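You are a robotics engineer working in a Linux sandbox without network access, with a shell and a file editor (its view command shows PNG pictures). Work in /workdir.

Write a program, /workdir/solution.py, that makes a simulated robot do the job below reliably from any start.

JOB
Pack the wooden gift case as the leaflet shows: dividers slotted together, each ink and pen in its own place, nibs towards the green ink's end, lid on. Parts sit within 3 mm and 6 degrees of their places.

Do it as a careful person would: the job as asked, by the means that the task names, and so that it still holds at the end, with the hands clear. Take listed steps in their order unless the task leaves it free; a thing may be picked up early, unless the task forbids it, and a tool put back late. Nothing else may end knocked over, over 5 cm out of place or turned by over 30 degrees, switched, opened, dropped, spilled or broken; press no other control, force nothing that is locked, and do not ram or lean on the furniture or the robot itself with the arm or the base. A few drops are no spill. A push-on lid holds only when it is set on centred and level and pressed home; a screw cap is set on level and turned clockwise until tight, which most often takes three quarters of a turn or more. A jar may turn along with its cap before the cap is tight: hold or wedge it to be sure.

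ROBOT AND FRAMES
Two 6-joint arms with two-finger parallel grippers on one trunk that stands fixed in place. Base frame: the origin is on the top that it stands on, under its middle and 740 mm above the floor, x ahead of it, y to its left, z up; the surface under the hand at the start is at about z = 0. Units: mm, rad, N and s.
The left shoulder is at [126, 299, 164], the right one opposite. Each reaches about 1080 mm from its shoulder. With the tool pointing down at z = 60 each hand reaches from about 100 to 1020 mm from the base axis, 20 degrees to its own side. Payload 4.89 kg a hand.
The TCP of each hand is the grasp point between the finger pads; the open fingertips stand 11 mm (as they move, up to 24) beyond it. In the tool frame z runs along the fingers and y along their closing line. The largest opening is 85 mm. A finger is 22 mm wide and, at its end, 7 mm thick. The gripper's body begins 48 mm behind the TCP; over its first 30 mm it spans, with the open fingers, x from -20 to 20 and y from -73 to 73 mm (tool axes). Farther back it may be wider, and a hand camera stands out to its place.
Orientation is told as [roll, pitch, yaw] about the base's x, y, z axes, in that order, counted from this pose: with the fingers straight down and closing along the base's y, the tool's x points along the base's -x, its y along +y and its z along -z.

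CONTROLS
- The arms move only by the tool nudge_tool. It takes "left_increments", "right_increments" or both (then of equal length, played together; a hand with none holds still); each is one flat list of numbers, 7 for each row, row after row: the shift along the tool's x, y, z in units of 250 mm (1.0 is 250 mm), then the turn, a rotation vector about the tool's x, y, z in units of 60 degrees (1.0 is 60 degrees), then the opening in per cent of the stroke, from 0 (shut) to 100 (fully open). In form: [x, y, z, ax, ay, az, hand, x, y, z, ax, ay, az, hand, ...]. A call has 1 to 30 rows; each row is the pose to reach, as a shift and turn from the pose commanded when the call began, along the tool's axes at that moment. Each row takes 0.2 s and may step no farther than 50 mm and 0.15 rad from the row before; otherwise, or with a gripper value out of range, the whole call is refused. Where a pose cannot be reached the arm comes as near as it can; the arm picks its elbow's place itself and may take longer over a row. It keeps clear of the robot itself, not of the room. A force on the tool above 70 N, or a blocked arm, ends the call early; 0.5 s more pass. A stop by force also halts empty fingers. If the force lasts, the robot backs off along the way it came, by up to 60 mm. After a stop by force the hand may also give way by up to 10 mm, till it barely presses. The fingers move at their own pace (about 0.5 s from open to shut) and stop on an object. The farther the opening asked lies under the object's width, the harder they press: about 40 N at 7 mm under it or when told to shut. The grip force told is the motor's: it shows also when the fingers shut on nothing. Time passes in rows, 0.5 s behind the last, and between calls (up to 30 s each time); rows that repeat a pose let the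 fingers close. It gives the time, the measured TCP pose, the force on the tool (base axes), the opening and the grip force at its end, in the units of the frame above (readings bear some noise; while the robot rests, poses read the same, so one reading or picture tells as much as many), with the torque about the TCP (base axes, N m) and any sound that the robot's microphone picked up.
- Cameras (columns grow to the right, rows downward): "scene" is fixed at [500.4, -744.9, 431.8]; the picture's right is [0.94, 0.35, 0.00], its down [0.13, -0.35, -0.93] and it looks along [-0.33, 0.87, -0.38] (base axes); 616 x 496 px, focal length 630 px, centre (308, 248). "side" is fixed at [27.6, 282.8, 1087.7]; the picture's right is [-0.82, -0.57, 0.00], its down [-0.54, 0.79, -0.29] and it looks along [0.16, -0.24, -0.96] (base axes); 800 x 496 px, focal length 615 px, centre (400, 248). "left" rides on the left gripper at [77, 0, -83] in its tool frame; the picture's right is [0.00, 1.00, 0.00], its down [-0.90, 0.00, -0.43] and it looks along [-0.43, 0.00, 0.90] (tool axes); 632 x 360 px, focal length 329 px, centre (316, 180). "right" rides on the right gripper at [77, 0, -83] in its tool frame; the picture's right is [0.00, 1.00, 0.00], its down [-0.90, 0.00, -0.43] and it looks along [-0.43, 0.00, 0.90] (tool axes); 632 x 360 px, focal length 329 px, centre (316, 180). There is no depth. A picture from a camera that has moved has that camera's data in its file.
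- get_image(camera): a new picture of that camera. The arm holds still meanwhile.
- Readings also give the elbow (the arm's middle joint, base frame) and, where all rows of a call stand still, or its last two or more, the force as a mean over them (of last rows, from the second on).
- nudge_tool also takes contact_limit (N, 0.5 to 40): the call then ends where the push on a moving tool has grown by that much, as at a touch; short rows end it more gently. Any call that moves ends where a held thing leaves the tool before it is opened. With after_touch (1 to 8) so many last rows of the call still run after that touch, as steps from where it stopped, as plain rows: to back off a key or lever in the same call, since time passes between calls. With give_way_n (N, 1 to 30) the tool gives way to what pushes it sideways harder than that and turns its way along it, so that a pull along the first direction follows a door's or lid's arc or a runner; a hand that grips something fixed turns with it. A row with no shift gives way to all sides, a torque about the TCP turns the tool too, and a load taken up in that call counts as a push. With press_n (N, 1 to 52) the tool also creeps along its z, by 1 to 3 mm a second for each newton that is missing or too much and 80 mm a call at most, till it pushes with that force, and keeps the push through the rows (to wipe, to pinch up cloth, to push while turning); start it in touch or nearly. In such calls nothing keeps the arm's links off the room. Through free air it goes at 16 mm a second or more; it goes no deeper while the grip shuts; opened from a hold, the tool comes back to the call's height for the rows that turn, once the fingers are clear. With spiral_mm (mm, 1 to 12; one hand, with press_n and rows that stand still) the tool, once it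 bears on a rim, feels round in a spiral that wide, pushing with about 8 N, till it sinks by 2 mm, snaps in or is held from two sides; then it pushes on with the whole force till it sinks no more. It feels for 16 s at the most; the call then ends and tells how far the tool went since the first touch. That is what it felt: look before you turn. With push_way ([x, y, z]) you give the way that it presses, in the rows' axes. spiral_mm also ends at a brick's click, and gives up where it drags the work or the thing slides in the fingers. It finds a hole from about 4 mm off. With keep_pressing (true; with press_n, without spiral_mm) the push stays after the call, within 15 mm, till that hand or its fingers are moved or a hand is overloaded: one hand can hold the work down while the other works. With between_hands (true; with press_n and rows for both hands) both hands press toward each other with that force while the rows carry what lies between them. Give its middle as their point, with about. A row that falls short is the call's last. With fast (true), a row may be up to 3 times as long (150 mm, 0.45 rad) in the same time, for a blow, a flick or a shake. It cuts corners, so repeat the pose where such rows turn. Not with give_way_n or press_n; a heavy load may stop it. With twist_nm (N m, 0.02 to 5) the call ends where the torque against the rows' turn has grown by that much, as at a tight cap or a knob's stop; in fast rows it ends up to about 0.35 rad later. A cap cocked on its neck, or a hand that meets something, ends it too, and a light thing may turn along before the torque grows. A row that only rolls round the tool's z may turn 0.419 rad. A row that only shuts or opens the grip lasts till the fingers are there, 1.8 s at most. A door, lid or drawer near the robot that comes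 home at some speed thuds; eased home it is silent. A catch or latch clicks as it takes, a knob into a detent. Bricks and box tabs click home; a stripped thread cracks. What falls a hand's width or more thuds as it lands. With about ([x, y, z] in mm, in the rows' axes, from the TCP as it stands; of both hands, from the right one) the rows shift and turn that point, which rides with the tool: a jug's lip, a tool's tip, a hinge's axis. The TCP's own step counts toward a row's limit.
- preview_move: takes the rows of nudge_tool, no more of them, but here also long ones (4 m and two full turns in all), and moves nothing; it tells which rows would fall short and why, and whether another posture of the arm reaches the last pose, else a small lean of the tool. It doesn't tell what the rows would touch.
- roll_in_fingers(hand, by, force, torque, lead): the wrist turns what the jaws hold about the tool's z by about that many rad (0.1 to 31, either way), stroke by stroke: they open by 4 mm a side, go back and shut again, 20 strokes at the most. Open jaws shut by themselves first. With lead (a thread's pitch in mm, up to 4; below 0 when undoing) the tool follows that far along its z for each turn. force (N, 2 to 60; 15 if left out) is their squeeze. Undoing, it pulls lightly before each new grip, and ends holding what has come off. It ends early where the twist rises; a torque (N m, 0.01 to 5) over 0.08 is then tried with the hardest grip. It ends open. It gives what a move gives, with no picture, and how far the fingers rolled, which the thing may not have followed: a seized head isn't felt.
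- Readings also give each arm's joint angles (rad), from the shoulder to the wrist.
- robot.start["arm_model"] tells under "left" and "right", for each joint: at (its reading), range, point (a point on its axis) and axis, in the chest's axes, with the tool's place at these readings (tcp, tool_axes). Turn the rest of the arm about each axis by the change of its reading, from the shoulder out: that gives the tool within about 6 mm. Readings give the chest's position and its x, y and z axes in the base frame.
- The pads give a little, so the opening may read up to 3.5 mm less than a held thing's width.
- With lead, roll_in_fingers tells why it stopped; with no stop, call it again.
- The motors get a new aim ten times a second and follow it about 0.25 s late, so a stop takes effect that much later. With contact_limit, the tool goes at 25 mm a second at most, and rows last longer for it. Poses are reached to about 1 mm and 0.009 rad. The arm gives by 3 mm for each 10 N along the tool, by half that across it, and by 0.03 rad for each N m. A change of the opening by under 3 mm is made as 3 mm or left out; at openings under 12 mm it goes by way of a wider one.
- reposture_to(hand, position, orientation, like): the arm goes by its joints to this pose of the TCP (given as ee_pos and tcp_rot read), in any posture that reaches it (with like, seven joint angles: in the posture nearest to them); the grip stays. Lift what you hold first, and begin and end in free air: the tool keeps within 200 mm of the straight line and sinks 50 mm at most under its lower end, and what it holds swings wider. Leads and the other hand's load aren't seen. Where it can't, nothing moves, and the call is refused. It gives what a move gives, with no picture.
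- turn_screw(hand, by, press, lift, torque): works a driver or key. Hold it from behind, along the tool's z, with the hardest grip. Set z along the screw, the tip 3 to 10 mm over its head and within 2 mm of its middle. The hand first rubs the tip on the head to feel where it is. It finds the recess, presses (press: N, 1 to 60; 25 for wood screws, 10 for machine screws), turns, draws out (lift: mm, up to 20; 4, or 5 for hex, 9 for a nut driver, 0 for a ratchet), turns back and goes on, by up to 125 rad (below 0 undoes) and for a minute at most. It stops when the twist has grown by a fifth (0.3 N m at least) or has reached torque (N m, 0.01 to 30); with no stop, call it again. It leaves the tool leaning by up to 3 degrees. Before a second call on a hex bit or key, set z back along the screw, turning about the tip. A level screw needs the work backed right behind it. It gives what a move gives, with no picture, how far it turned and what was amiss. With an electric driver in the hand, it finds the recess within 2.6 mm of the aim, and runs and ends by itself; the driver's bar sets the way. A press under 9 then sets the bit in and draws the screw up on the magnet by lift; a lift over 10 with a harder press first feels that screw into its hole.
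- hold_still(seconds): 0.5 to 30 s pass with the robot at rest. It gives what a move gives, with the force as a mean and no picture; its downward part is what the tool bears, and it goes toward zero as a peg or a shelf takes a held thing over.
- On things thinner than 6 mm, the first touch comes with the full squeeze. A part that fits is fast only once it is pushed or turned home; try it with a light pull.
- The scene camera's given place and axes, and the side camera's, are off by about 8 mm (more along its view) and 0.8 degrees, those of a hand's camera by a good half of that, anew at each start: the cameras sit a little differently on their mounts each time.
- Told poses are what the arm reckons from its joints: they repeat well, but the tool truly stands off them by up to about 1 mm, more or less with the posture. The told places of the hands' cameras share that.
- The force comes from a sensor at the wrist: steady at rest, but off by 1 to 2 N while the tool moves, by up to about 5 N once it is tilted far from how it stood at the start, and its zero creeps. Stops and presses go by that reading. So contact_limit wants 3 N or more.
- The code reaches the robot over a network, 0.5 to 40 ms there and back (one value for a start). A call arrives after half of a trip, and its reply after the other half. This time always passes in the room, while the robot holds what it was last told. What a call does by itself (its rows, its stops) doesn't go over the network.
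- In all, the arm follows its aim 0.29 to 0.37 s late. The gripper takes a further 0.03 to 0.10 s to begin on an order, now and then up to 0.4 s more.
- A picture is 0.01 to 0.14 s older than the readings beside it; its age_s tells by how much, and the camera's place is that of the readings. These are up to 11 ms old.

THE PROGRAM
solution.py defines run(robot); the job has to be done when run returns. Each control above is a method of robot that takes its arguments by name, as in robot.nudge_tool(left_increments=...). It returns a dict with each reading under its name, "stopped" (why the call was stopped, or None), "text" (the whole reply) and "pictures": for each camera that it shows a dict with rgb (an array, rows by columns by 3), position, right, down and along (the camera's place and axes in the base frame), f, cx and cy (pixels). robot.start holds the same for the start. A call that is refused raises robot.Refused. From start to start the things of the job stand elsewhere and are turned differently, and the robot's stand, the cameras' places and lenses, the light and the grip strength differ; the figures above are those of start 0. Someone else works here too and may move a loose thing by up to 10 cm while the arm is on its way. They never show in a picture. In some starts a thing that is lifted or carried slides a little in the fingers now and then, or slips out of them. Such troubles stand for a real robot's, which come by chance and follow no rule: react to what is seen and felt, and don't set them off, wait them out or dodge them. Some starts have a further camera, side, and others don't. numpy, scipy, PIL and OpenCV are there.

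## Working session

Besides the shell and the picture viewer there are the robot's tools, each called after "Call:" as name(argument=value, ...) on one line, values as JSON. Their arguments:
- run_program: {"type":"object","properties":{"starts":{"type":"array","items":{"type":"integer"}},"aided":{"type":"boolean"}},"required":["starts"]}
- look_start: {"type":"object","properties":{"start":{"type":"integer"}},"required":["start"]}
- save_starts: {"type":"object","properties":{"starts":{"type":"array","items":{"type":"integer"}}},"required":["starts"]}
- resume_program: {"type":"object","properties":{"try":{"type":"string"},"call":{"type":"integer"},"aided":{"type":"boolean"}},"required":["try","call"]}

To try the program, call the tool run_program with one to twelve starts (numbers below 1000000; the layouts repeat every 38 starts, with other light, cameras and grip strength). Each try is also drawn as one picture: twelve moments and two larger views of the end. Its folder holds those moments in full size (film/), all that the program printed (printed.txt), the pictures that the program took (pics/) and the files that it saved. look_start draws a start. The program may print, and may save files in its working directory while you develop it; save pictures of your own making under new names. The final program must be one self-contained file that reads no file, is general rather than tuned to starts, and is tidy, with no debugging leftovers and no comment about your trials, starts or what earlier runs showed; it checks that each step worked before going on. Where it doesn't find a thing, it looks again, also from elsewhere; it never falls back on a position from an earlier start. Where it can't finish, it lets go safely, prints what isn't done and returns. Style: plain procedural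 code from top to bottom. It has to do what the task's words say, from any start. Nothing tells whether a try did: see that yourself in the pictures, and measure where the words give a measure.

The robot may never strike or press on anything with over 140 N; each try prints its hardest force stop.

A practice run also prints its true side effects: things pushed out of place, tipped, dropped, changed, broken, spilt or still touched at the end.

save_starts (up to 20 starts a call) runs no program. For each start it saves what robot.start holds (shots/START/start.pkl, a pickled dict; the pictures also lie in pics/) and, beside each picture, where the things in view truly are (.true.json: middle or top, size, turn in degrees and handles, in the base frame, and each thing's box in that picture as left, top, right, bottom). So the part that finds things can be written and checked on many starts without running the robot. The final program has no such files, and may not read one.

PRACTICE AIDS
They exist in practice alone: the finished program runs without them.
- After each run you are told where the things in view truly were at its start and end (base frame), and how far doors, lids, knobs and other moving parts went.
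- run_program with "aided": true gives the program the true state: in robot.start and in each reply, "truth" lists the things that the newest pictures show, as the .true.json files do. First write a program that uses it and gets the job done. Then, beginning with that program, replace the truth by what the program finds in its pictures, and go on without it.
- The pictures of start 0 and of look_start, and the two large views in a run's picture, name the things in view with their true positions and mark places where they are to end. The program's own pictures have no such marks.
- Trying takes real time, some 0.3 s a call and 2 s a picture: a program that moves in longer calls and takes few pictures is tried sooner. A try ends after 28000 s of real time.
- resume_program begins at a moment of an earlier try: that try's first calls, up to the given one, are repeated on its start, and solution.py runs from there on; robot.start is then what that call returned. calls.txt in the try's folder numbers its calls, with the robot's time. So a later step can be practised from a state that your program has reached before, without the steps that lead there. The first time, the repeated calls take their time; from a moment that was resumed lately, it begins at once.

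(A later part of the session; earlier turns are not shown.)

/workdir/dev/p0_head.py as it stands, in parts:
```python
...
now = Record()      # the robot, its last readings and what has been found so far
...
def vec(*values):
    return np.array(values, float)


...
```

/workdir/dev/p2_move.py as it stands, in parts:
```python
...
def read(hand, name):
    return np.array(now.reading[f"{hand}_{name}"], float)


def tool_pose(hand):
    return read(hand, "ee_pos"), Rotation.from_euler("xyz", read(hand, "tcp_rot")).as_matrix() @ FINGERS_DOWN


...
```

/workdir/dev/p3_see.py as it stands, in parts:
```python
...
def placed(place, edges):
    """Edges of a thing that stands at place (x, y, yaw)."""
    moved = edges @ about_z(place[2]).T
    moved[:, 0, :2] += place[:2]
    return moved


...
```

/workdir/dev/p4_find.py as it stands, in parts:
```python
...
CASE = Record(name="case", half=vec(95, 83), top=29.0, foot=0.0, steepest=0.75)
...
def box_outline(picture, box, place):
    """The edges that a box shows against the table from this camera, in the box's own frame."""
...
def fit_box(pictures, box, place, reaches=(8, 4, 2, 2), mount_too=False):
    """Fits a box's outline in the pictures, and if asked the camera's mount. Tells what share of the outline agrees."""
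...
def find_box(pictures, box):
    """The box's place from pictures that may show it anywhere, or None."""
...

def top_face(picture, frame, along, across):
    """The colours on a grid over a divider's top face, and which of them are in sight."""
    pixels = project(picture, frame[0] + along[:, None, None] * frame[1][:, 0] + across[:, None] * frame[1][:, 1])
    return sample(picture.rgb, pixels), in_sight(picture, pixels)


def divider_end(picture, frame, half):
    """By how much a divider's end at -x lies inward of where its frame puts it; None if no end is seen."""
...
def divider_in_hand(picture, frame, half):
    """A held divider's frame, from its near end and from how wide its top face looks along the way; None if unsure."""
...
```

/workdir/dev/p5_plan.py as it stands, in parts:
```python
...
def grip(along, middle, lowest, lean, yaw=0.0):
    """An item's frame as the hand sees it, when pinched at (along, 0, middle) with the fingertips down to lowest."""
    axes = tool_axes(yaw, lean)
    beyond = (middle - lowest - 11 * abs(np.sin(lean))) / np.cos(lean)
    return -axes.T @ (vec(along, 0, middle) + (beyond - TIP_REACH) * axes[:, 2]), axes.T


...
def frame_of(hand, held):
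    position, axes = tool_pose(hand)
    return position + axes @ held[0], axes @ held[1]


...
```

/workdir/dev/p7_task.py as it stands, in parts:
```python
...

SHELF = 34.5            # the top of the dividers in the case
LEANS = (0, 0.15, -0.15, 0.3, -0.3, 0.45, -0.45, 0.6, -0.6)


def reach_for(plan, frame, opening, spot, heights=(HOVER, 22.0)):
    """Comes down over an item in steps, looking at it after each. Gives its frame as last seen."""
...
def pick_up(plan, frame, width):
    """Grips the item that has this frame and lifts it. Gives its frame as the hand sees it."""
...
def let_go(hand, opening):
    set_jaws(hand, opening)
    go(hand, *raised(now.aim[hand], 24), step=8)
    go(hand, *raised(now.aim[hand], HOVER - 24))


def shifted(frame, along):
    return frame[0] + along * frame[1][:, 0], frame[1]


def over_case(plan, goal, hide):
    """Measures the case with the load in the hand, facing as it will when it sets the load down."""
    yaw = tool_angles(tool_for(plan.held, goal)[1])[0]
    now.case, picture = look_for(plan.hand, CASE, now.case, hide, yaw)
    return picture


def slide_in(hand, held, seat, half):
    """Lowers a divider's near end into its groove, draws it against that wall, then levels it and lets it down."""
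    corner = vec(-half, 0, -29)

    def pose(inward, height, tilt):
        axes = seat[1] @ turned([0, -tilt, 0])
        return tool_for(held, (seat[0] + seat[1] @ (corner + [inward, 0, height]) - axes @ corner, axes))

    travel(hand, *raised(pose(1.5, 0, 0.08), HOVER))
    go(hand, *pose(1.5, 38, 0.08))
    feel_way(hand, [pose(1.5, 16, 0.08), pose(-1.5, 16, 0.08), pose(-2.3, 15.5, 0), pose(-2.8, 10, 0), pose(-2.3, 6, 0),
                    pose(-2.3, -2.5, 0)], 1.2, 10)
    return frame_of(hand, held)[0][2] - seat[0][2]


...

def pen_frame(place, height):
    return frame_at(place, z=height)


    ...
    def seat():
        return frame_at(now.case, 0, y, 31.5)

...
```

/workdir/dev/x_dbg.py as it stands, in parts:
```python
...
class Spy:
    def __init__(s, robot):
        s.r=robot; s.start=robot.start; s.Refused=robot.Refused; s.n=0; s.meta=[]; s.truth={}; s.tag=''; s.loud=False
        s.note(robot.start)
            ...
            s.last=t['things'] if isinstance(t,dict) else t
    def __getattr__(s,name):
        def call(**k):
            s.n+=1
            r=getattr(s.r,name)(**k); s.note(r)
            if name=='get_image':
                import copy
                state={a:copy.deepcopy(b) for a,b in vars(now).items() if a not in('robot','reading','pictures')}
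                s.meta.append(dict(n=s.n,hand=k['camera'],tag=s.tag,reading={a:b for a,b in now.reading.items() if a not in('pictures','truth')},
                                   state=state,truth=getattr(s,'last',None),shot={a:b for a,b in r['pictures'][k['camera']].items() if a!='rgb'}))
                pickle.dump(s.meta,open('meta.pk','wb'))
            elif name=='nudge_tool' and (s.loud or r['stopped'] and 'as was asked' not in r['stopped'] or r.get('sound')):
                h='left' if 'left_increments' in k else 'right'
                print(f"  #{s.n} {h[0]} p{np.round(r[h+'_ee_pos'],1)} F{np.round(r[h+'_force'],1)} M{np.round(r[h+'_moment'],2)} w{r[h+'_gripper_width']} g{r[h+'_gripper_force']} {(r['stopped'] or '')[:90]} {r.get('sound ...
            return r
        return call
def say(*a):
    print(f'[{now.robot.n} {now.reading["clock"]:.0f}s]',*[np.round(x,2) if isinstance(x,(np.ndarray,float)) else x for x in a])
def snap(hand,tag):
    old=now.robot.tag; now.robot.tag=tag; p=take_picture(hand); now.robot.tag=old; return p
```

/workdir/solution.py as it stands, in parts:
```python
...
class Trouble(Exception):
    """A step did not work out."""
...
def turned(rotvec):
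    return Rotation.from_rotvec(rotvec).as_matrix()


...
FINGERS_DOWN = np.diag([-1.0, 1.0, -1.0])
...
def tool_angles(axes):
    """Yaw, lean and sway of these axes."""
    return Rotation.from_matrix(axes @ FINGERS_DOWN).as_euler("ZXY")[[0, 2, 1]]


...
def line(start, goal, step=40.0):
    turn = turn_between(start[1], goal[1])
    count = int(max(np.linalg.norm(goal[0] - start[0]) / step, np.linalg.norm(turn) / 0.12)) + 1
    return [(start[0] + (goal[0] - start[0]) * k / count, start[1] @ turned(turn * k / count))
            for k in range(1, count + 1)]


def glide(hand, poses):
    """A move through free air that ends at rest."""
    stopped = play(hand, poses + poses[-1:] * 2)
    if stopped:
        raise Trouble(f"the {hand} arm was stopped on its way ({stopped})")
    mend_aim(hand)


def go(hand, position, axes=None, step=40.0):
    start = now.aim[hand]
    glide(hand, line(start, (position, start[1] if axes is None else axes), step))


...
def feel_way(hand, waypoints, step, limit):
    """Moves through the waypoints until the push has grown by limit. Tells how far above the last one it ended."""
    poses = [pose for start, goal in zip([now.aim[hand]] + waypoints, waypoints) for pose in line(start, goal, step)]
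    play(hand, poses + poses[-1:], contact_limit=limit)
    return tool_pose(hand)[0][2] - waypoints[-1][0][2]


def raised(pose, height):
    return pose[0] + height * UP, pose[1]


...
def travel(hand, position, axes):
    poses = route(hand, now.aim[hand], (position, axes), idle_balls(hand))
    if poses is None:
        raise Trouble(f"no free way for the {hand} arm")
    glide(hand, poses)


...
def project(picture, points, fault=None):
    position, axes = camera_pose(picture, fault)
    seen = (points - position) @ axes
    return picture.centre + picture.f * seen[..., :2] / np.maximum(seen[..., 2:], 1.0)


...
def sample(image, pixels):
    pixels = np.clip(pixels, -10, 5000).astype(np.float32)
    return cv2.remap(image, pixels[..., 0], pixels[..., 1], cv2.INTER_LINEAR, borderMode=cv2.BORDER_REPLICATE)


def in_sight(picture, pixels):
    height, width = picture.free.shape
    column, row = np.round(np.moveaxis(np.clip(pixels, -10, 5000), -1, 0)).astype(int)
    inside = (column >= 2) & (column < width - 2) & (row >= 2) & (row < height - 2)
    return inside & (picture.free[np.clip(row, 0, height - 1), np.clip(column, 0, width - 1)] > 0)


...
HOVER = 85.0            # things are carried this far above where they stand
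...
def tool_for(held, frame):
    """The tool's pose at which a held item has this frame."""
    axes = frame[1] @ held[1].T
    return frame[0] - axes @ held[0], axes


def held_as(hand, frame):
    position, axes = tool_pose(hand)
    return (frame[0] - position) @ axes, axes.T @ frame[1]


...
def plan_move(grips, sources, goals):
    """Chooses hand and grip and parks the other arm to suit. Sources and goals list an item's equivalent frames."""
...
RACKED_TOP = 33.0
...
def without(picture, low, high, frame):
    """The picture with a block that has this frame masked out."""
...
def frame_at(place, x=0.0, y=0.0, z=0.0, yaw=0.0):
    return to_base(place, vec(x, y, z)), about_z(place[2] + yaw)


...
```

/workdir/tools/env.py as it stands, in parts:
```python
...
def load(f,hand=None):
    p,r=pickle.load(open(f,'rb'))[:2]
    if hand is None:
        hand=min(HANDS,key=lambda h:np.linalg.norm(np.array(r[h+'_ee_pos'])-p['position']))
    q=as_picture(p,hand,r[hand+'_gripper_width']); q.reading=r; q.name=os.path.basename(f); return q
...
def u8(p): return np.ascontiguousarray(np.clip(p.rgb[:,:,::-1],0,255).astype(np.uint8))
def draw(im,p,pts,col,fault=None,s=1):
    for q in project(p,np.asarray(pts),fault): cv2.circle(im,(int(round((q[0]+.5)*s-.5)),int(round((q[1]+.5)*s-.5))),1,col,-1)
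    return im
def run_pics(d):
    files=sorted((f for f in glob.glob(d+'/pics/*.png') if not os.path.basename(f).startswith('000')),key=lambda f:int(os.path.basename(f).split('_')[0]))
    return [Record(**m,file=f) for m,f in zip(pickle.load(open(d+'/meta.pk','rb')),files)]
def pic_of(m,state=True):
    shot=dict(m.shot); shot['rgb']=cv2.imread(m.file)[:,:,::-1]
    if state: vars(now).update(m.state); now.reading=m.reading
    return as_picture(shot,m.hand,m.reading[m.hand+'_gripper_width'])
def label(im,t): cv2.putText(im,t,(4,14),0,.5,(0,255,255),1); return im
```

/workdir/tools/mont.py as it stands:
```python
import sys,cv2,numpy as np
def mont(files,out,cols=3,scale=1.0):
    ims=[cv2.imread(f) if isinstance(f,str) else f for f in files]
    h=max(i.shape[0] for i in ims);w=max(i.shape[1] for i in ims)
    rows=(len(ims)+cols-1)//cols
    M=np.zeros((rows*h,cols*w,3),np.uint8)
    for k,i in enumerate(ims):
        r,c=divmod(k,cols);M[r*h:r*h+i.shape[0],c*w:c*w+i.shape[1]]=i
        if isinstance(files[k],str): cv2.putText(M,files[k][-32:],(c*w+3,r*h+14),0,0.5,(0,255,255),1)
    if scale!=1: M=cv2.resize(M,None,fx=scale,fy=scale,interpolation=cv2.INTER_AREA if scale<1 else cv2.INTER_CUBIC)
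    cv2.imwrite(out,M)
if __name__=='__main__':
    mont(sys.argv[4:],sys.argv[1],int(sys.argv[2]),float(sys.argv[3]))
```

```bash
cd /workdir && cat > /tmp/t6.py <<'EOF'
exec(open('tools/env.py').read())
for d,sel in (('runs/007_start10',lambda m:m.tag[:-1] in('lifted','over','above')),('runs/009_start10',lambda m:m.n in(75,92,109,126,143))):
  for m in run_pics(d):
    if not sel(m): continue
    p=pic_of(m); P,R=tool_pose(m.hand)
    k=min([k for k in m.truth if 'divider' in k['name']],key=lambda k:np.linalg.norm(np.array(k['centre'])-P))
    half=89.5 if 'long' in k['name'] else 77.5
    held=grip(-12,-9,-17.5,0) if '007' in d else grip(72-half,-9,-18.5,0)
    r=divider_in_hand(p,frame_of(m.hand,held),half)
    t=((np.array(k['centre'])-P)@R-held[0]-[0,0,14.5]).round(1)
    s=f'{m.n} {m.tag} {k["name"][:4]} end {r and round(r.end,1)} truth {t}'
    if r and len(r.along)>10:
        s+=' | '+' '.join(f'{np.median(r.drop[(r.along>=a)&(r.along<a+15)]):5.1f}' if ((r.along>=a)&(r.along<a+15)).sum()>4 else '   - ' for a in range(-90,30,15))
    print(s)
EOF
python3 /tmp/t6.py
```

```text
38 lifted0 long end -0.1 truth [0.7 0.1 0.6] |   2.9   3.0   1.8   1.1    -     -     -     - 
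40 over0 long end -1.9 truth [0.8 0.3 0.5] |   2.0  -0.9   1.6  -0.2    -     -     -     - 
44 above0 long end -3.1 truth [ 0.  -0.5  0.2] |   3.5   3.7   2.8   3.6    -     -     -     - 
66 lifted1 long end 0.3 truth [ 0.4 -0.2  0.8] |   2.5   2.7   1.3   0.2    -     -     -     - 
68 over1 long end -1.0 truth [0.4 0.1 4.5] |   4.4   3.3   4.3   5.3    -     -     -     - 
72 above1 long end None truth [1.  0.2 5.1]
90 lifted2 notc end -11.8 truth [ 0.5  0.2 -0.6] |    -    3.2  28.6   1.1    -     -     -     - 
92 over2 notc end -11.4 truth [1.  0.5 0.4] |   3.2   0.7   3.2  -0.4    -     -     -     - 
96 above2 notc end -7.9 truth [ 1.3 -0.3 -0.2] | -13.1 -23.0   3.4   2.9    -     -     -     - 
118 lifted3 notc end -11.8 truth [ 1.2  0.4 -0.4] |    -    2.8   1.0   0.6    -     -     -     - 
120 over3 notc end -14.2 truth [ 0.4  0.  -1.1] |   2.8   1.2   3.4   0.3    -     -     -     - 
124 above3 notc end -9.8 truth [ 0.7 -0.4 -1.2] |   5.5   1.7   3.9   2.6    -     -     -     - 
144 lifted4 notc end -11.8 truth [ 1.4 -0.3 -0.2] |   1.1   1.6  -0.1  -0.4    -     -     -     - 
146 over4 notc end -2.9 truth [1.4 0.6 0. ] |    -    0.9   2.5  -0.4    -     -     -     - 
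150 above4 notc end -9.6 truth [ 1.5  0.1 -0.6] |   1.8   2.0   4.0   3.1    -     -     -     - 
75 set_divider long end -3.3 truth [-1.1 -0.6  0.3] |   5.5  10.5  -0.4    -     -     -     -     - 
92 set_divider long end -3.9 truth [ 0.1 -0.6  0.9] |   2.8   7.5  -2.7    -     -     -     -     - 
109 set_divider notc end 0.1 truth [ 0.   0.  -0.2] |    -    1.6   1.9   4.2    -     -     -     - 
126 set_divider notc end -7.0 truth [1.3 0.3 0.8] |   1.7   1.1  -0.0  -0.4    -     -     -     - 
143 set_divider notc end -7.5 truth [-0.5  0.6 14.2] |   3.5   3.0   1.5  -6.0    -     -     -     - 
```

```bash
cd /workdir && cat > /tmp/t7.py <<'EOF'
exec(open('tools/env.py').read())
ims=[]
for d,sel in (('runs/007_start10',lambda m:m.n in (38,40,68,90,92,120)),('runs/009_start10',lambda m:m.n in(75,92,109,126,143))):
  for m in run_pics(d):
    if not sel(m): continue
    p=pic_of(m); P,R=tool_pose(m.hand)
    k=min([k for k in m.truth if 'divider' in k['name']],key=lambda k:np.linalg.norm(np.array(k['centre'])-P))
    half=89.5 if 'long' in k['name'] else 77.5
    held=grip(-12,-9,-17.5,0) if '007' in d else grip(72-half,-9,-18.5,0)
    f=frame_of(m.hand,held)
    im=u8(p); draw(im,p,[f[0]+f[1]@vec(x,y,0) for x in (-half,-half+10,-half+20) for y in (-5,5)],(0,255,0))
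    ims.append(label(np.ascontiguousarray(im[:,216:416]),f'{m.n} {k["name"][:4]}'))
mont(ims,'view/a.png',6)
EOF
python3 /tmp/t7.py
```

```text
(no output)
```

View /workdir/view/a.png

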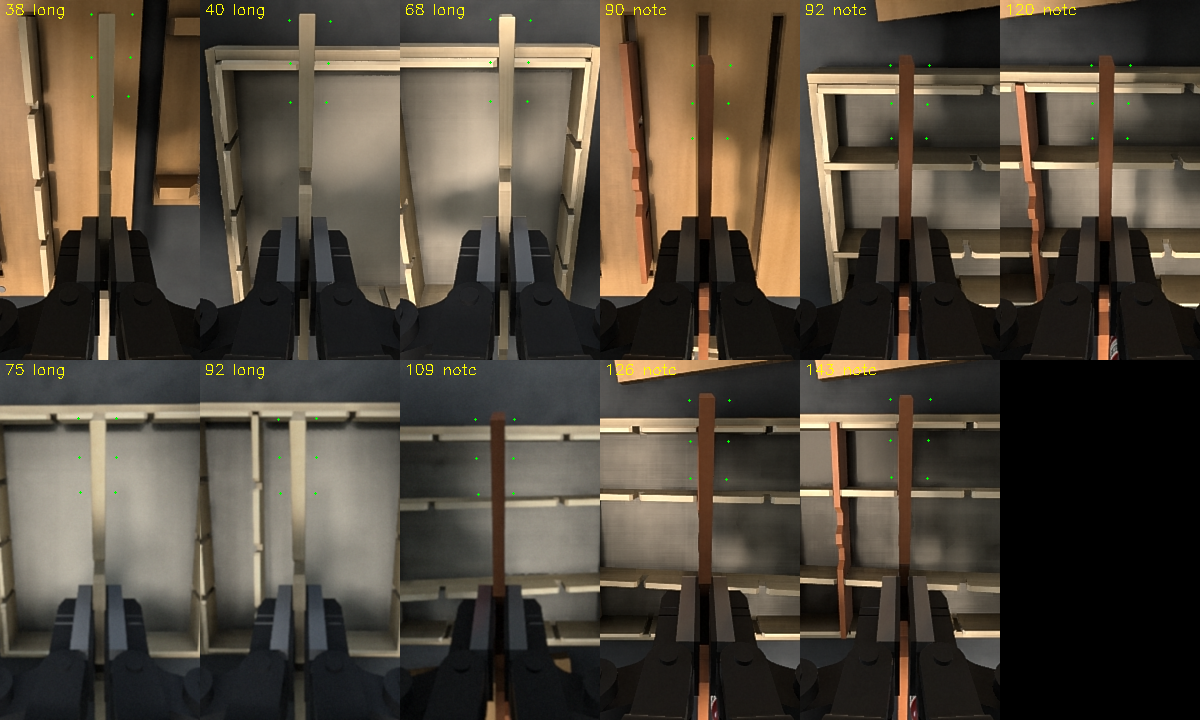

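```bash
cd /workdir && cat > /tmp/t8.py <<'EOF'
exec(open('tools/env.py').read())
T=pickle.load(open('tools/T.pk','rb'))
k0=list(T.keys())[0] if isinstance(T,dict) else 0
print(type(T),T[k0] if not isinstance(T[k0],dict) else {k:v for k,v in list(T[k0].items())[:30]})
EOF
python3 /tmp/t8.py | cut -c1-3000; grep -n "end\|short" runs/009_start10/printed.txt | head -30
```

```text
<class 'dict'> {'wooden gift case': {'name': 'wooden gift case', 'centre': [213.0, 96.0, 18.0], 'size': [190.0, 166.0, 35.0], 'yaw': 64.0, 'tilt': 0, 'foot_top_z': [0.0, 35.0]}, ('long divider', 315): {'name': 'long divider', 'centre': [315.0, 350.0, 19.0], 'size': [179.0, 4.0, 29.0], 'yaw': -90.0, 'tilt': 0, 'foot_top_z': [4.0, 33.0]}, ('long divider', 355): {'name': 'long divider', 'centre': [355.0, 350.0, 19.0], 'size': [179.0, 4.0, 29.0], 'yaw': -90.0, 'tilt': 0, 'foot_top_z': [4.0, 33.0]}, ('notched divider', 195): {'name': 'notched divider', 'centre': [195.0, 350.0, 19.0], 'size': [155.0, 4.0, 29.0], 'yaw': -90.0, 'tilt': 0, 'foot_top_z': [4.0, 33.0]}, ('notched divider', 235): {'name': 'notched divider', 'centre': [235.0, 350.0, 19.0], 'size': [155.0, 4.0, 29.0], 'yaw': -90.0, 'tilt': 0, 'foot_top_z': [4.0, 33.0]}, ('notched divider', 275): {'name': 'notched divider', 'centre': [275.0, 350.0, 19.0], 'size': [155.0, 4.0, 29.0], 'yaw': -90.0, 'tilt': 0, 'foot_top_z': [4.0, 33.0]}, 'small red ink bottle': {'name': 'small red ink bottle', 'centre': [172.0, -264.0, 26.0], 'size': [37.0, 37.0, 52.0], 'yaw': -130.0, 'tilt': 0, 'foot_top_z': [0.0, 52.0]}, 'small orange ink bottle': {'name': 'small orange ink bottle', 'centre': [224.0, -184.0, 26.0], 'size': [37.0, 37.0, 52.0], 'yaw': -168.0, 'tilt': 0, 'foot_top_z': [0.0, 52.0]}, 'small yellow ink bottle': {'name': 'small yellow ink bottle', 'centre':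 [471.0, 11.0, 26.0], 'size': [37.0, 37.0, 52.0], 'yaw': -37.0, 'tilt': 0, 'foot_top_z': [0.0, 52.0]}, 'small green ink bottle': {'name': 'small green ink bottle', 'centre': [430.0, 138.0, 26.0], 'size': [37.0, 37.0, 52.0], 'yaw': 153.0, 'tilt': 0, 'foot_top_z': [0.0, 52.0]}, 'small teal ink bottle': {'name': 'small teal ink bottle', 'centre': [38.0, -251.0, 26.0], 'size': [37.0, 37.0, 52.0], 'yaw': -113.0, 'tilt': 0, 'foot_top_z': [0.0, 52.0]}, 'small blue ink bottle': {'name': 'small blue ink bottle', 'centre': [236.0, -116.0, 26.0], 'size': [37.0, 37.0, 52.0], 'yaw': 141.0, 'tilt': 0, 'foot_top_z': [0.0, 52.0]}, 'small purple ink bottle': {'name': 'small purple ink bottle', 'centre': [122.0, -171.0, 26.0], 'size': [37.0, 37.0, 52.0], 'yaw': 9.0, 'tilt': 0, 'foot_top_z': [0.0, 52.0]}, 'small pink ink bottle': {'name': 'small pink ink bottle', 'centre': [156.0, -73.0, 26.0], 'size': [37.0, 37.0, 52.0], 'yaw': 100.0, 'tilt': 0, 'foot_top_z': [0.0, 52.0]}, 'blue gift pen': {'name': 'blue gift pen', 'centre': [418.0, 411.0, 23.0], 'size': [10.0, 10.0, 158.0], 'yaw': -172.0, 'tilt': 90, 'foot_top_z': [17.0, 28.0], 'box': [157, 45, 316, 58]}, 'red gift pen': {'name': 'red gift pen', 'centre': [460.0, 387.0, 23.0], 'size': [10.0, 10.0, 158.0], 'yaw': -88.0, 'tilt': 89, 'foot_top_z': [16.0, 30.0], 'box': [141, 90, 293, 101]}}
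4:[68 104s] end 1.0
5:[75 117s] end -3.7
6:[79 129s] short 8.52
8:[85 138s] end 1.1
9:[92 150s] end -3.8
10:[96 163s] short 7.39
12:[102 172s] end 1.0
13:[109 183s] end 0.1
14:[112 192s] short 23.88
16:[119 207s] end -0.3
17:[126 218s] end -1.0
18:[130 229s] short 15.99
20:[136 236s] end -0.1
21:[143 248s] end -7.4
22:[146 255s] short 29.99
26:[168 290s] short 1.06
30:[193 329s] short 1.36
35:[216 366s] short -0.8
40:[236 402s] short -0.4
45:[255 433s] short -0.5
54:[280 474s] short -0.4
59:[301 513s] short -0.6
64:[320 546s] short -0.7
69:[339 576s] short -0.6
74:[360 617s] short -0.5
79:[382 647s] short 6.0 clock: 647.3
89:[383 651s] short 2.1 clock: 651.2
```

```bash
cd /workdir && cat > /tmp/t8.py <<'EOF'
exec(open('tools/env.py').read())
T=pickle.load(open('tools/T.pk','rb'))
for s,t in (T.items() if isinstance(T,dict) else enumerate(T)):
    d=sorted([v for k,v in t.items() if isinstance(k,tuple)],key=lambda v:v['centre'][0])
    print(s,' '.join(f"{v['name'][0]}{v['centre'][0]:.0f},{v['centre'][1]:.0f},{v['yaw']:.0f}" for v in d))
EOF
python3 /tmp/t8.py | cut -c1-200 | head -14; cat > /tmp/t9.py <<'EOF'
exec(open('tools/env.py').read())
ims=[]
for m in run_pics('runs/009_start10'):
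    if m.n not in(68,85,102,119,136): continue
    p=pic_of(m); print(m.n,now.rack)
    ims.append(label(np.ascontiguousarray(u8(p)[:,116:516]),f'{m.n}'))
    P,R=tool_pose(m.hand)
    slot=now.rack[0]+{68:40,85:80,102:-80,119:-40,136:0}[m.n]
mont(ims,'view/a.png',3)
EOF
python3 /tmp/t9.py
```

```text
0 n195,350,-90 n235,350,-90 n275,350,-90 l315,350,-90 l355,350,-90
1 n245,100,-90 n285,100,-90 n325,100,-90 l365,100,-90 l405,100,-90
2 n195,350,-90 n235,350,-90 n275,350,-90 l315,350,-90 l355,350,-90
3 n245,350,-90 n285,350,-90 n325,350,-90 l365,350,-90 l405,350,-90
4 n245,300,-90 n285,300,-90 n325,300,-90 l365,300,-90 l405,300,-90
5 n245,350,-90 n285,350,-90 n325,350,-90 l365,350,-90 l405,350,-90
6 n245,400,-90 n285,400,-90 n325,400,-90 l365,400,-90 l405,400,-90
7 n245,400,-90 n285,400,-90 n325,400,-90 l365,400,-90 l405,400,-90
8 n245,300,-90 n285,300,-90 n325,300,-90 l365,300,-90 l405,300,-90
9 n245,300,-90 n285,300,-90 n325,300,-90 l365,300,-90 l405,300,-90
10 n245,200,-90 n285,200,-90 n325,200,-90 l365,200,-90 l405,200,-90
11 n245,200,-90 n285,200,-90 n325,200,-90 l365,200,-90 l405,200,-90
12 n245,400,-90 n285,400,-90 n325,400,-90 l365,400,-90 l405,400,-90
13 n245,300,-90 n285,300,-90 n325,300,-90 l365,300,-90 l405,300,-90
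68 [324.07110466 199.50027937   1.57127479]
85 [324.07110466 199.50027937   1.57127479]
102 [324.07110466 199.50027937   1.57127479]
119 [324.07110466 199.50027937   1.57127479]
136 [324.07110466 199.50027937   1.57127479]
```

View /workdir/view/a.png

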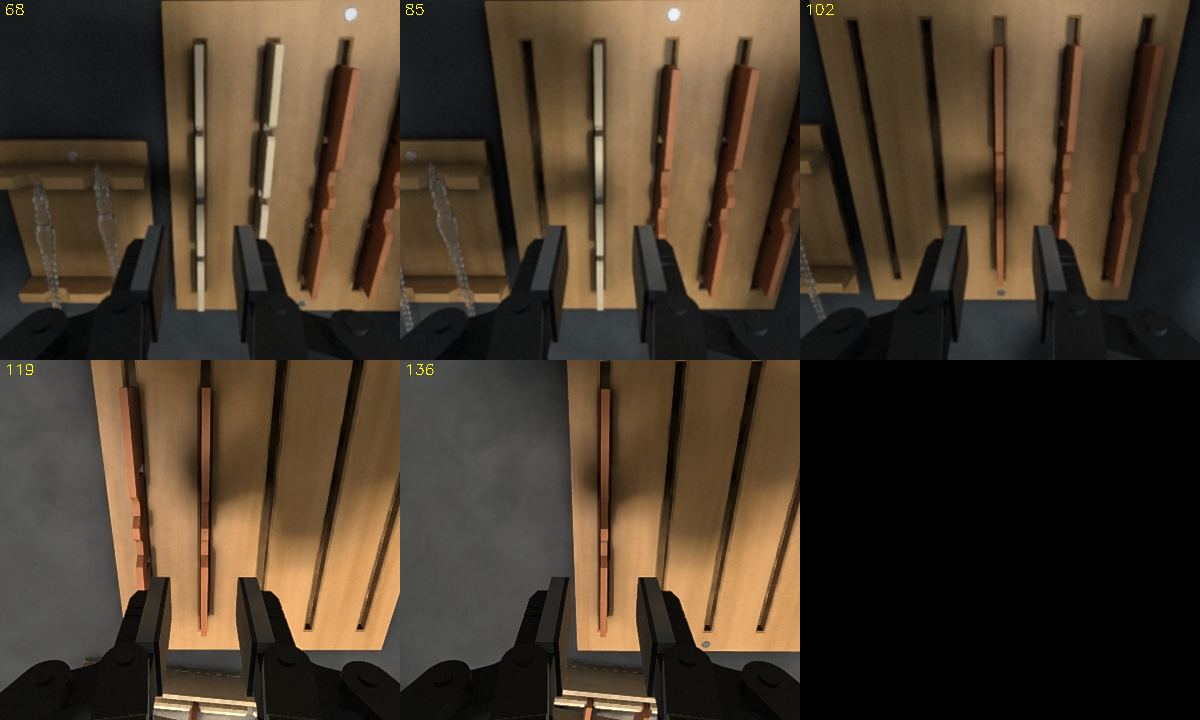

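```bash
cd /workdir && python3 - <<'EOF'
import re
s=open('dev/p4_find.py').read()
i=s.index('def top_face')
s=s[:i]+'''def divider_end(picture, frame, half, reach):
    """By how much a divider's end at -x lies inward of where its frame puts it; None if no end is seen within reach."""
    along, across = np.arange(reach + 8, -reach - 3, -0.1) - half, np.arange(-3.0, 3.1, 0.5)
    pixels = project(picture, frame[0] + along[:, None, None] * frame[1][:, 0] + across[:, None] * frame[1][:, 1])
    tones, seen = np.log(sample(picture.rgb, pixels) + 12), in_sight(picture, pixels)
    middle = tones[:, 4:9].mean(axis=1)
    flanks = np.maximum(*(np.linalg.norm(tones[:, side] - middle, axis=1) for side in (0, -1))).clip(0, 0.4)
    blur = int(np.clip(13 * np.linalg.norm(frame[0] - picture.position) / picture.f, 4, 20))
    marks = np.zeros(len(along))
    for k in range(80, len(along) - 30):
        step = np.linalg.norm(middle[k + blur] - middle[k - blur])
        drift = np.linalg.norm(middle[k - blur - 2] - np.median(middle[:k - blur], axis=0))
        marks[k] = seen[k + blur, 6] * (step - 0.8 * drift) * min(flanks[k - 40:k - blur].mean(), 0.2) * 5
    best = np.argmax(marks)
    return along[best] + half if marks[best] > 0.12 else None
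'''
open('dev/p4_find.py','w').write(s)

s=open('dev/p7_task.py').read()
i=s.index('def slide_in'); j=s.index('def pen_frame')
s=s[:i]+'''def level_on_liner(hand, held, seat):
    """Sets a divider across the liner, beside its grooves. That levels it and tells how deep it hangs in the fingers."""
    resting = seat[0] + seat[1] @ vec(0, 9, LINER_TOP + DIVIDER_HEIGHT - SHELF), seat[1]
    pose = tool_for(held, resting)
    travel(hand, *raised(pose, 50))
    go(hand, *raised(pose, 24))
    short = feel_way(hand, [raised(pose, -6)], 2.0, 8) - 6
    say("touch", short)
    if short < -4:
        raise Trouble("the divider did not touch the liner")
    return held_as(hand, raised(frame_of(hand, held), -short))[0], held[1]


def slide_in(hand, held, seat, half):
    """Lowers a divider's near end into its groove, draws it against that wall, then levels it and lets it down."""
    corner = vec(-half, 0, -DIVIDER_HEIGHT)

    def pose(inward, height, tilt):
        axes = seat[1] @ turned([0, -tilt, 0])
        return tool_for(held, (seat[0] + seat[1] @ (corner + [inward, 0, height]) - axes @ corner, axes))

    lifted = raised(now.aim[hand], 8)
    glide(hand, line(now.aim[hand], lifted, 4) + line(lifted, pose(1.5, 35, 0.08), 5))
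    feel_way(hand, [pose(1.5, 16, 0.08), pose(-1.5, 16, 0.08), pose(-2.3, 15.5, 0), pose(-2.8, 10, 0), pose(-2.3, 6, 0),
                    pose(-2.3, -2.5, 0)], 1.2, 10)
    return frame_of(hand, held)[0][2] - seat[0][2]


def set_divider(kind, slot, x, y, yaw):
    half = 89.5 if kind == "long" else 77.5
    grips = [(10 * abs(lean), grip(72 - half, -9, -18.5, lean)) for lean in LEANS]
    sources = [frame_at(now.rack, 0, slot, RACKED_TOP, turn) for turn in (0, np.pi)]

    def seats():
        return [frame_at(now.case, x, y, SHELF, yaw + turn) for turn in (0, np.pi)]

    def spot(picture, frame):
        end = divider_end(picture, frame, half, 6)
        say("end", end)
        return None if end is None else shifted(frame, end)

    plan = plan_move(grips, sources, seats())
    hand = plan.hand
    say(kind, slot, hand, plan.heading, plan.cost, tool_angles(plan.held[1].T)[1])
    held = pick_up(plan, reach_for(plan, sources[plan.source], 26, spot, [HOVER]), 4)
    held = held[0], plan.held[1]
    for _ in range(3):
        over_case(plan, seats()[plan.goal], lambda picture: without(picture, vec(-half - 9, -5, -45), vec(half + 9, 5, 3), frame_of(hand, held)))
        held = level_on_liner(hand, held, seats()[plan.goal])
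        short = slide_in(hand, held, seats()[plan.goal], half)
        say("short", short)
        if short < 2:
            break
        go(hand, *raised(now.aim[hand], 40), step=5)
    else:
        raise Trouble("the divider does not go in")
    let_go(hand, 16)
    snap(hand, "after")


'''+s[j:]
s=s.replace("SHELF = 34.5            # the top of the dividers in the case\n","SHELF = 34.5            # the top of the dividers in the case\nLINER_TOP, DIVIDER_HEIGHT = 35.0, 29.0\n")
open('dev/p7_task.py','w').write(s)

s=open('dev/x_dbg.py').read()
s=s.replace("            if name=='get_image':","""            if name=='nudge_tool': s.watch(r,'left' if 'left_increments' in k else 'right')
            if name=='get_image':""")
s=s.replace("    def __getattr__","""    def watch(s,r,h):
        if not r.get('truth'): return
        if r[h+'_gripper_force']<10: s.hold=None; return
        P=np.array(r[h+'_ee_pos']); R=Rotation.from_euler("xyz",r[h+'_tcp_rot']).as_matrix()@FINGERS_DOWN
        c=[k for k in s.last if 'case' not in k['name'] and 'centre' in k and (s.hold is None or k['name']==s.hold[0])]
        if not c: return
        k=min(c,key=lambda k:np.linalg.norm(np.array(k['centre'])-P)); o=(np.array(k['centre'])-P)@R
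        if s.hold is None:
            if np.linalg.norm(o)<45: s.hold=(k['name'],o)
        elif np.linalg.norm(o-s.hold[1])>2.0:
            print(f"  SLID #{s.n} {k['name']} {np.round(o-s.hold[1],1)} tilt {k['tilt']} z {P[2]:.0f} w {r[h+'_gripper_width']}"); s.hold=(k['name'],o)
    def __getattr__""").replace("s.loud=False","s.loud=False; s.hold=None")
open('dev/x_dbg.py','w').write(s)
EOF
cat > build.sh <<'EOF'
#!/bin/sh
cat dev/p[0-9]*.py dev/x_dbg.py dev/${1:-x_t3}.py > solution.py && python3 -m py_compile solution.py
EOF
chmod +x build.sh && ./build.sh && python3 - <<'EOF'
exec(open('tools/env.py').read())
for m in run_pics('runs/009_start10'):
    if m.n not in(68,85,102,119,136): continue
    p=pic_of(m); P,R=tool_pose(m.hand)
    half=89.5 if m.n<100 else 77.5
    f=frame_of(m.hand,grip(72-half,-9,-18.5,0)); f=(f[0]-[0,0,85],f[1])
    print(m.n,divider_end(p,f,half,6),divider_end(p,f,half,18))
EOF
```

```text
68 0.8000000000000398 0.7999999999996419
85 1.2000000000000455 1.1999999999996476
102 1.3000000000000398 1.2999999999996419
119 -0.5999999999999517 -0.600000000000378
136 -0.49999999999994316 -0.5000000000003695
```

Call:
run_program(starts=[10,3], aided=true)

```text
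start 10: the program ran to its end; ended at 192 s after 111 calls; force stops 0; side effects: none; picture: runs/010_start10/film.png
truly, at the start (base frame, mm): wooden gift case middle [271.0, -24.0, 18.0], turned 173.0 degrees; long divider middle [365.0, 200.0, 19.0], turned -90.0 degrees; long divider middle [405.0, 200.0, 19.0], turned -90.0 degrees; notched divider middle [245.0, 200.0, 19.0], turned -90.0 degrees; notched divider middle [285.0, 200.0, 19.0], turned -90.0 degrees; notched divider middle [325.0, 200.0, 19.0], turned -90.0 degrees; small red ink bottle middle [275.0, -181.0, 26.0], turned -7.0 degrees; small orange ink bottle middle [78.0, -204.0, 26.0], turned 145.0 degrees; small yellow ink bottle middle [132.0, -280.0, 26.0], turned -148.0 degrees; small green ink bottle middle [469.0, -172.0, 26.0], turned -115.0 degrees; small teal ink bottle middle [232.0, -465.0, 26.0], turned -60.0 degrees; small blue ink bottle middle [232.0, -399.0, 26.0], turned -98.0 degrees; small purple ink bottle middle [335.0, -228.0, 26.0], turned -8.0 degrees; small pink ink bottle middle [200.0, -334.0, 26.0], turned -13.0 degrees; blue gift pen middle [466.0, 256.0, 23.0], turned -93.0 degrees; red gift pen middle [514.0, 266.0, 23.0], turned 84.0 degrees
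truly, at the end (base frame, mm): wooden gift case middle [267.0, -23.0, 18.0], turned 173.0 degrees; long divider middle [271.0, 9.0, 20.0], turned 173.0 degrees; long divider middle [263.0, -55.0, 20.0], turned 173.0 degrees; notched divider middle [245.0, 200.0, 19.0], turned -90.0 degrees; notched divider middle [285.0, 200.0, 19.0], turned -90.0 degrees; notched divider middle [336.0, 200.0, 14.0], turned -94.0 degrees; small red ink bottle middle [275.0, -181.0, 26.0], turned -7.0 degrees; small orange ink bottle middle [78.0, -204.0, 26.0], turned 145.0 degrees; small yellow ink bottle middle [132.0, -280.0, 26.0], turned -148.0 degrees; small green ink bottle middle [469.0, -172.0, 26.0], turned -115.0 degrees; small teal ink bottle middle [232.0, -465.0, 26.0], turned -60.0 degrees; small blue ink bottle middle [232.0, -399.0, 26.0], turned -98.0 degrees; small purple ink bottle middle [335.0, -228.0, 26.0], turned -8.0 degrees; small pink ink bottle middle [200.0, -334.0, 26.0], turned -13.0 degrees; blue gift pen middle [466.0, 256.0, 23.0], turned -93.0 degrees; red gift pen middle [514.0, 266.0, 23.0], turned 84.0 degrees
{-80: np.float32(1.1895688), -40: np.float32(1.1686333), 0: np.float32(0.7856437), 40: np.float32(0.83099264), 80: np.float32(0.85616994)}
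[66 98s] case [270.6  -23.43   3.02] rack [324.35 199.5    1.57] rest [491.52 239.32   1.56] lid [ 4.5085e+02 -4.4099e+02  3.0000e-01] {'long': [-80, -40], 'notched': [0, 40, 80]} {'teal': [232.0, -465.4], 'orange': [78.1, -204.6], 'purple': [334.3, -228.2], 'red': [274.8, -181.0], 'blue': [232.9, -398.9], 'green': [469.1, -172.0], 'pink': [200.3, -334.5], 'yellow': [131.9, -280.2]}
[66 98s] long -80 right 1.2 0.36 0.0
[68 104s] end 0.8
[78 123s] touch 0.1
[81 135s] short -0.8
[85 140s] long -40 right 1.2 0.36 0.0
[87 144s] end 0.6
[97 163s] touch -0.06
[100 175s] short -0.3
[104 180s] notched 0 right 1.2 0.36 0.0
[106 184s] end 1.1
  SLID #111 notched divider [ -0.5 -12.2  89.5] tilt 90 z 124 w 0.0
  #111 r p[323.9 194.8 123.8] F[-0.4 -0.2 -0.8] M[ 0.03 -0.05  0.  ] w0.0 g26.3 stopped in row 5 (right hand): the held thing left the tool; the commanded pose is now the 
[111 192s] TROUBLE the right arm was stopped on its way (stopped in row 5 (right hand): the held thing left the tool; the commanded pose is now the measured one)

start 3: the program crashed; ended at 81 s after 56 calls; force stops 0; side effects: none; picture: runs/010_start3/film.png
truly, at the start (base frame, mm): wooden gift case middle [391.0, 102.0, 18.0], turned -13.0 degrees; long divider middle [365.0, 350.0, 19.0], turned -90.0 degrees; long divider middle [405.0, 350.0, 19.0], turned -90.0 degrees; notched divider middle [245.0, 350.0, 19.0], turned -90.0 degrees; notched divider middle [285.0, 350.0, 19.0], turned -90.0 degrees; notched divider middle [325.0, 350.0, 19.0], turned -90.0 degrees; small red ink bottle middle [283.0, -177.0, 26.0], turned -30.0 degrees; small orange ink bottle middle [195.0, -211.0, 26.0], turned 69.0 degrees; small yellow ink bottle middle [302.0, -340.0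, 26.0], turned 146.0 degrees; small green ink bottle middle [102.0, -7.0, 26.0], turned -113.0 degrees; small teal ink bottle middle [275.0, -247.0, 26.0], turned 37.0 degrees; small blue ink bottle middle [403.0, -70.0, 26.0], turned -129.0 degrees; small purple ink bottle middle [123.0, 91.0, 26.0], turned 20.0 degrees; small pink ink bottle middle [204.0, 131.0, 26.0], turned 57.0 degrees; blue gift pen middle [467.0, 361.0, 23.0], turned -95.0 degrees; red gift pen middle [512.0, 390.0, 23.0], turned -90.0 degrees
truly, at the end (base frame, mm): wooden gift case middle [391.0, 102.0, 18.0], turned -13.0 degrees; long divider middle [365.0, 350.0, 19.0], turned -90.0 degrees; long divider middle [405.0, 350.0, 19.0], turned -90.0 degrees; notched divider middle [245.0, 350.0, 19.0], turned -90.0 degrees; notched divider middle [285.0, 350.0, 19.0], turned -90.0 degrees; notched divider middle [325.0, 350.0, 19.0], turned -90.0 degrees; small red ink bottle middle [283.0, -177.0, 26.0], turned -30.0 degrees; small orange ink bottle middle [195.0, -211.0, 26.0], turned 69.0 degrees; small yellow ink bottle middle [302.0, -340.0, 26.0], turned 146.0 degrees; small green ink bottle middle [102.0, -7.0, 26.0], turned -113.0 degrees; small teal ink bottle middle [275.0, -247.0, 26.0], turned 37.0 degrees; small blue ink bottle middle [403.0, -70.0, 26.0], turned -129.0 degrees; small purple ink bottle middle [123.0, 91.0, 26.0], turned 20.0 degrees; small pink ink bottle middle [204.0, 131.0, 26.0], turned 57.0 degrees; blue gift pen middle [467.0, 361.0, 23.0], turned -95.0 degrees; red gift pen middle [512.0, 390.0, 23.0], turned -90.0 degrees
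{-80: np.float32(1.1768509), -40: np.float32(1.1546432), 0: np.float32(0.72867984), 40: np.float32(0.81704557), 80: np.float32(0.92709076)}
Traceback (most recent call last):
  File "solution.py", line 1185, in run
    survey(); say('case',now.case,'rack',now.rack,'rest',now.rest,'lid',now.lid,now.slots,{k:v[:2].round(1).tolist() for k,v in now.inks.items()})
    ~~~~~~^^
  File "solution.py", line 921, in survey
    calibrate("right")
    ~~~~~~~~~^^^^^^^^^
  File "solution.py", line 842, in calibrate
    raise Trouble(f"the {hand} camera could not be measured against the case")
<run_path>.Trouble: the right camera could not be measured against the case
```

```bash
cd /workdir && tail -8 runs/010_start10/calls.txt | cut -c1-400; ls runs/010_start10 runs/010_start10/film; cat > /tmp/t9.py <<'EOF'
exec(open('tools/env.py').read())
ms=run_pics('runs/010_start3')
for m in ms: print(m.n,m.hand,np.round(m.reading[m.hand+'_ee_pos']),np.round(m.reading[m.hand+'_tcp_rot'],2))
k=[m for m in ms if m.hand=='right'][5:]
ps=[pic_of(m) for m in k]
place=find_box(ps,CASE); print(place, now.case)
fit=fit_box(ps,CASE,place,(10,6,3,2,2),mount_too=True); print(fit)
ims=[]
for p in ps:
    im=u8(p); draw(im,p,placed(fit.place,box_outline(p,CASE,fit.place))[:,0],(0,255,0),fit.fault); ims.append(im)
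mont(ims,'view/a.png',2)
EOF
python3 /tmp/t9.py
```

```text
104 180.4 s get_image
105 184.1 s nudge_tool
106 184.2 s get_image
107 185.7 s nudge_tool
108 187.8 s nudge_tool
109 189.3 s nudge_tool
110 191.2 s nudge_tool
111 192.5 s nudge_tool
runs/010_start10:
calls.txt
film
film.png
meta.pk
pics
printed.txt
solution.py

runs/010_start10/film:
00_0s.png
01_13s.png
02_32s.png
03_44s.png
04_58s.png
05_76s.png
06_88s.png
07_111s.png
08_125s.png
09_144s.png
10_175s.png
11_192s.png
5 left [379. 330. 328.] [ 0.   0.3 -0. ]
7 left [408.  60. 347.] [0. 0. 0.]
9 left [263. 100. 319.] [-0.    0.55  0.  ]
11 left [309. -80. 328.] [0.  0.3 0. ]
13 left [402.  85. 204.] [-0.    0.35 -0.49]
15 left [316. 104. 183.] [-0.    0.34 -1.99]
17 left [361.  82. 133.] [-0.    0.4  -2.78]
19 left [462. 149. 222.] [ 0.    0.15 -1.18]
21 left [400.  85. 125.] [ 0.    0.25 -0.49]
23 left [382.  -1. 222.] [-0.    0.14  0.21]
25 left [338. 144. 183.] [0.   0.35 1.01]
27 left [386. 100. 136.] [-0.    0.2   1.81]
29 left [323. 346. 148.] [-0.    0.2   1.81]
32 right [ 356. -560.  317.] [0.  0.7 0. ]
34 right [ 402. -380.  343.] [0.   0.05 0.  ]
36 right [ 329. -400.  328.] [0.  0.3 0. ]
38 right [ 299. -120.  327.] [0.  0.3 0. ]
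40 right [ 217. -120.  318.] [-0.   0.6 -0. ]
42 right [404. 113. 202.] [0.   0.35 0.7 ]
44 right [354.  40. 183.] [-0.    0.35 -0.8 ]
46 right [390.  73. 132.] [-0.    0.4  -1.59]
48 right [367. 193. 222.] [-0.    0.15  0.  ]
50 right [403. 112. 126.] [-0.    0.25  0.7 ]
52 right [477.  64. 222.] [-0.    0.15  1.4 ]
54 right [336.  57. 183.] [-0.    0.35  2.51]
56 right [384. 103. 136.] [0.   0.2  3.01]
[391.74294866  93.83684868   2.90540249] [391.43530225 102.40334163   2.90853849]
namespace(place=array([393.91895372,  92.81587563,   2.95868664]), fault=array([-1.61869543e+00, -2.55198714e+00,  6.56885082e+00, -1.63714242e-02,
       -3.90335872e-03, -5.64259336e-02]), share=np.float64(0.5073108709472346), cover=np.float64(0.4375))
```

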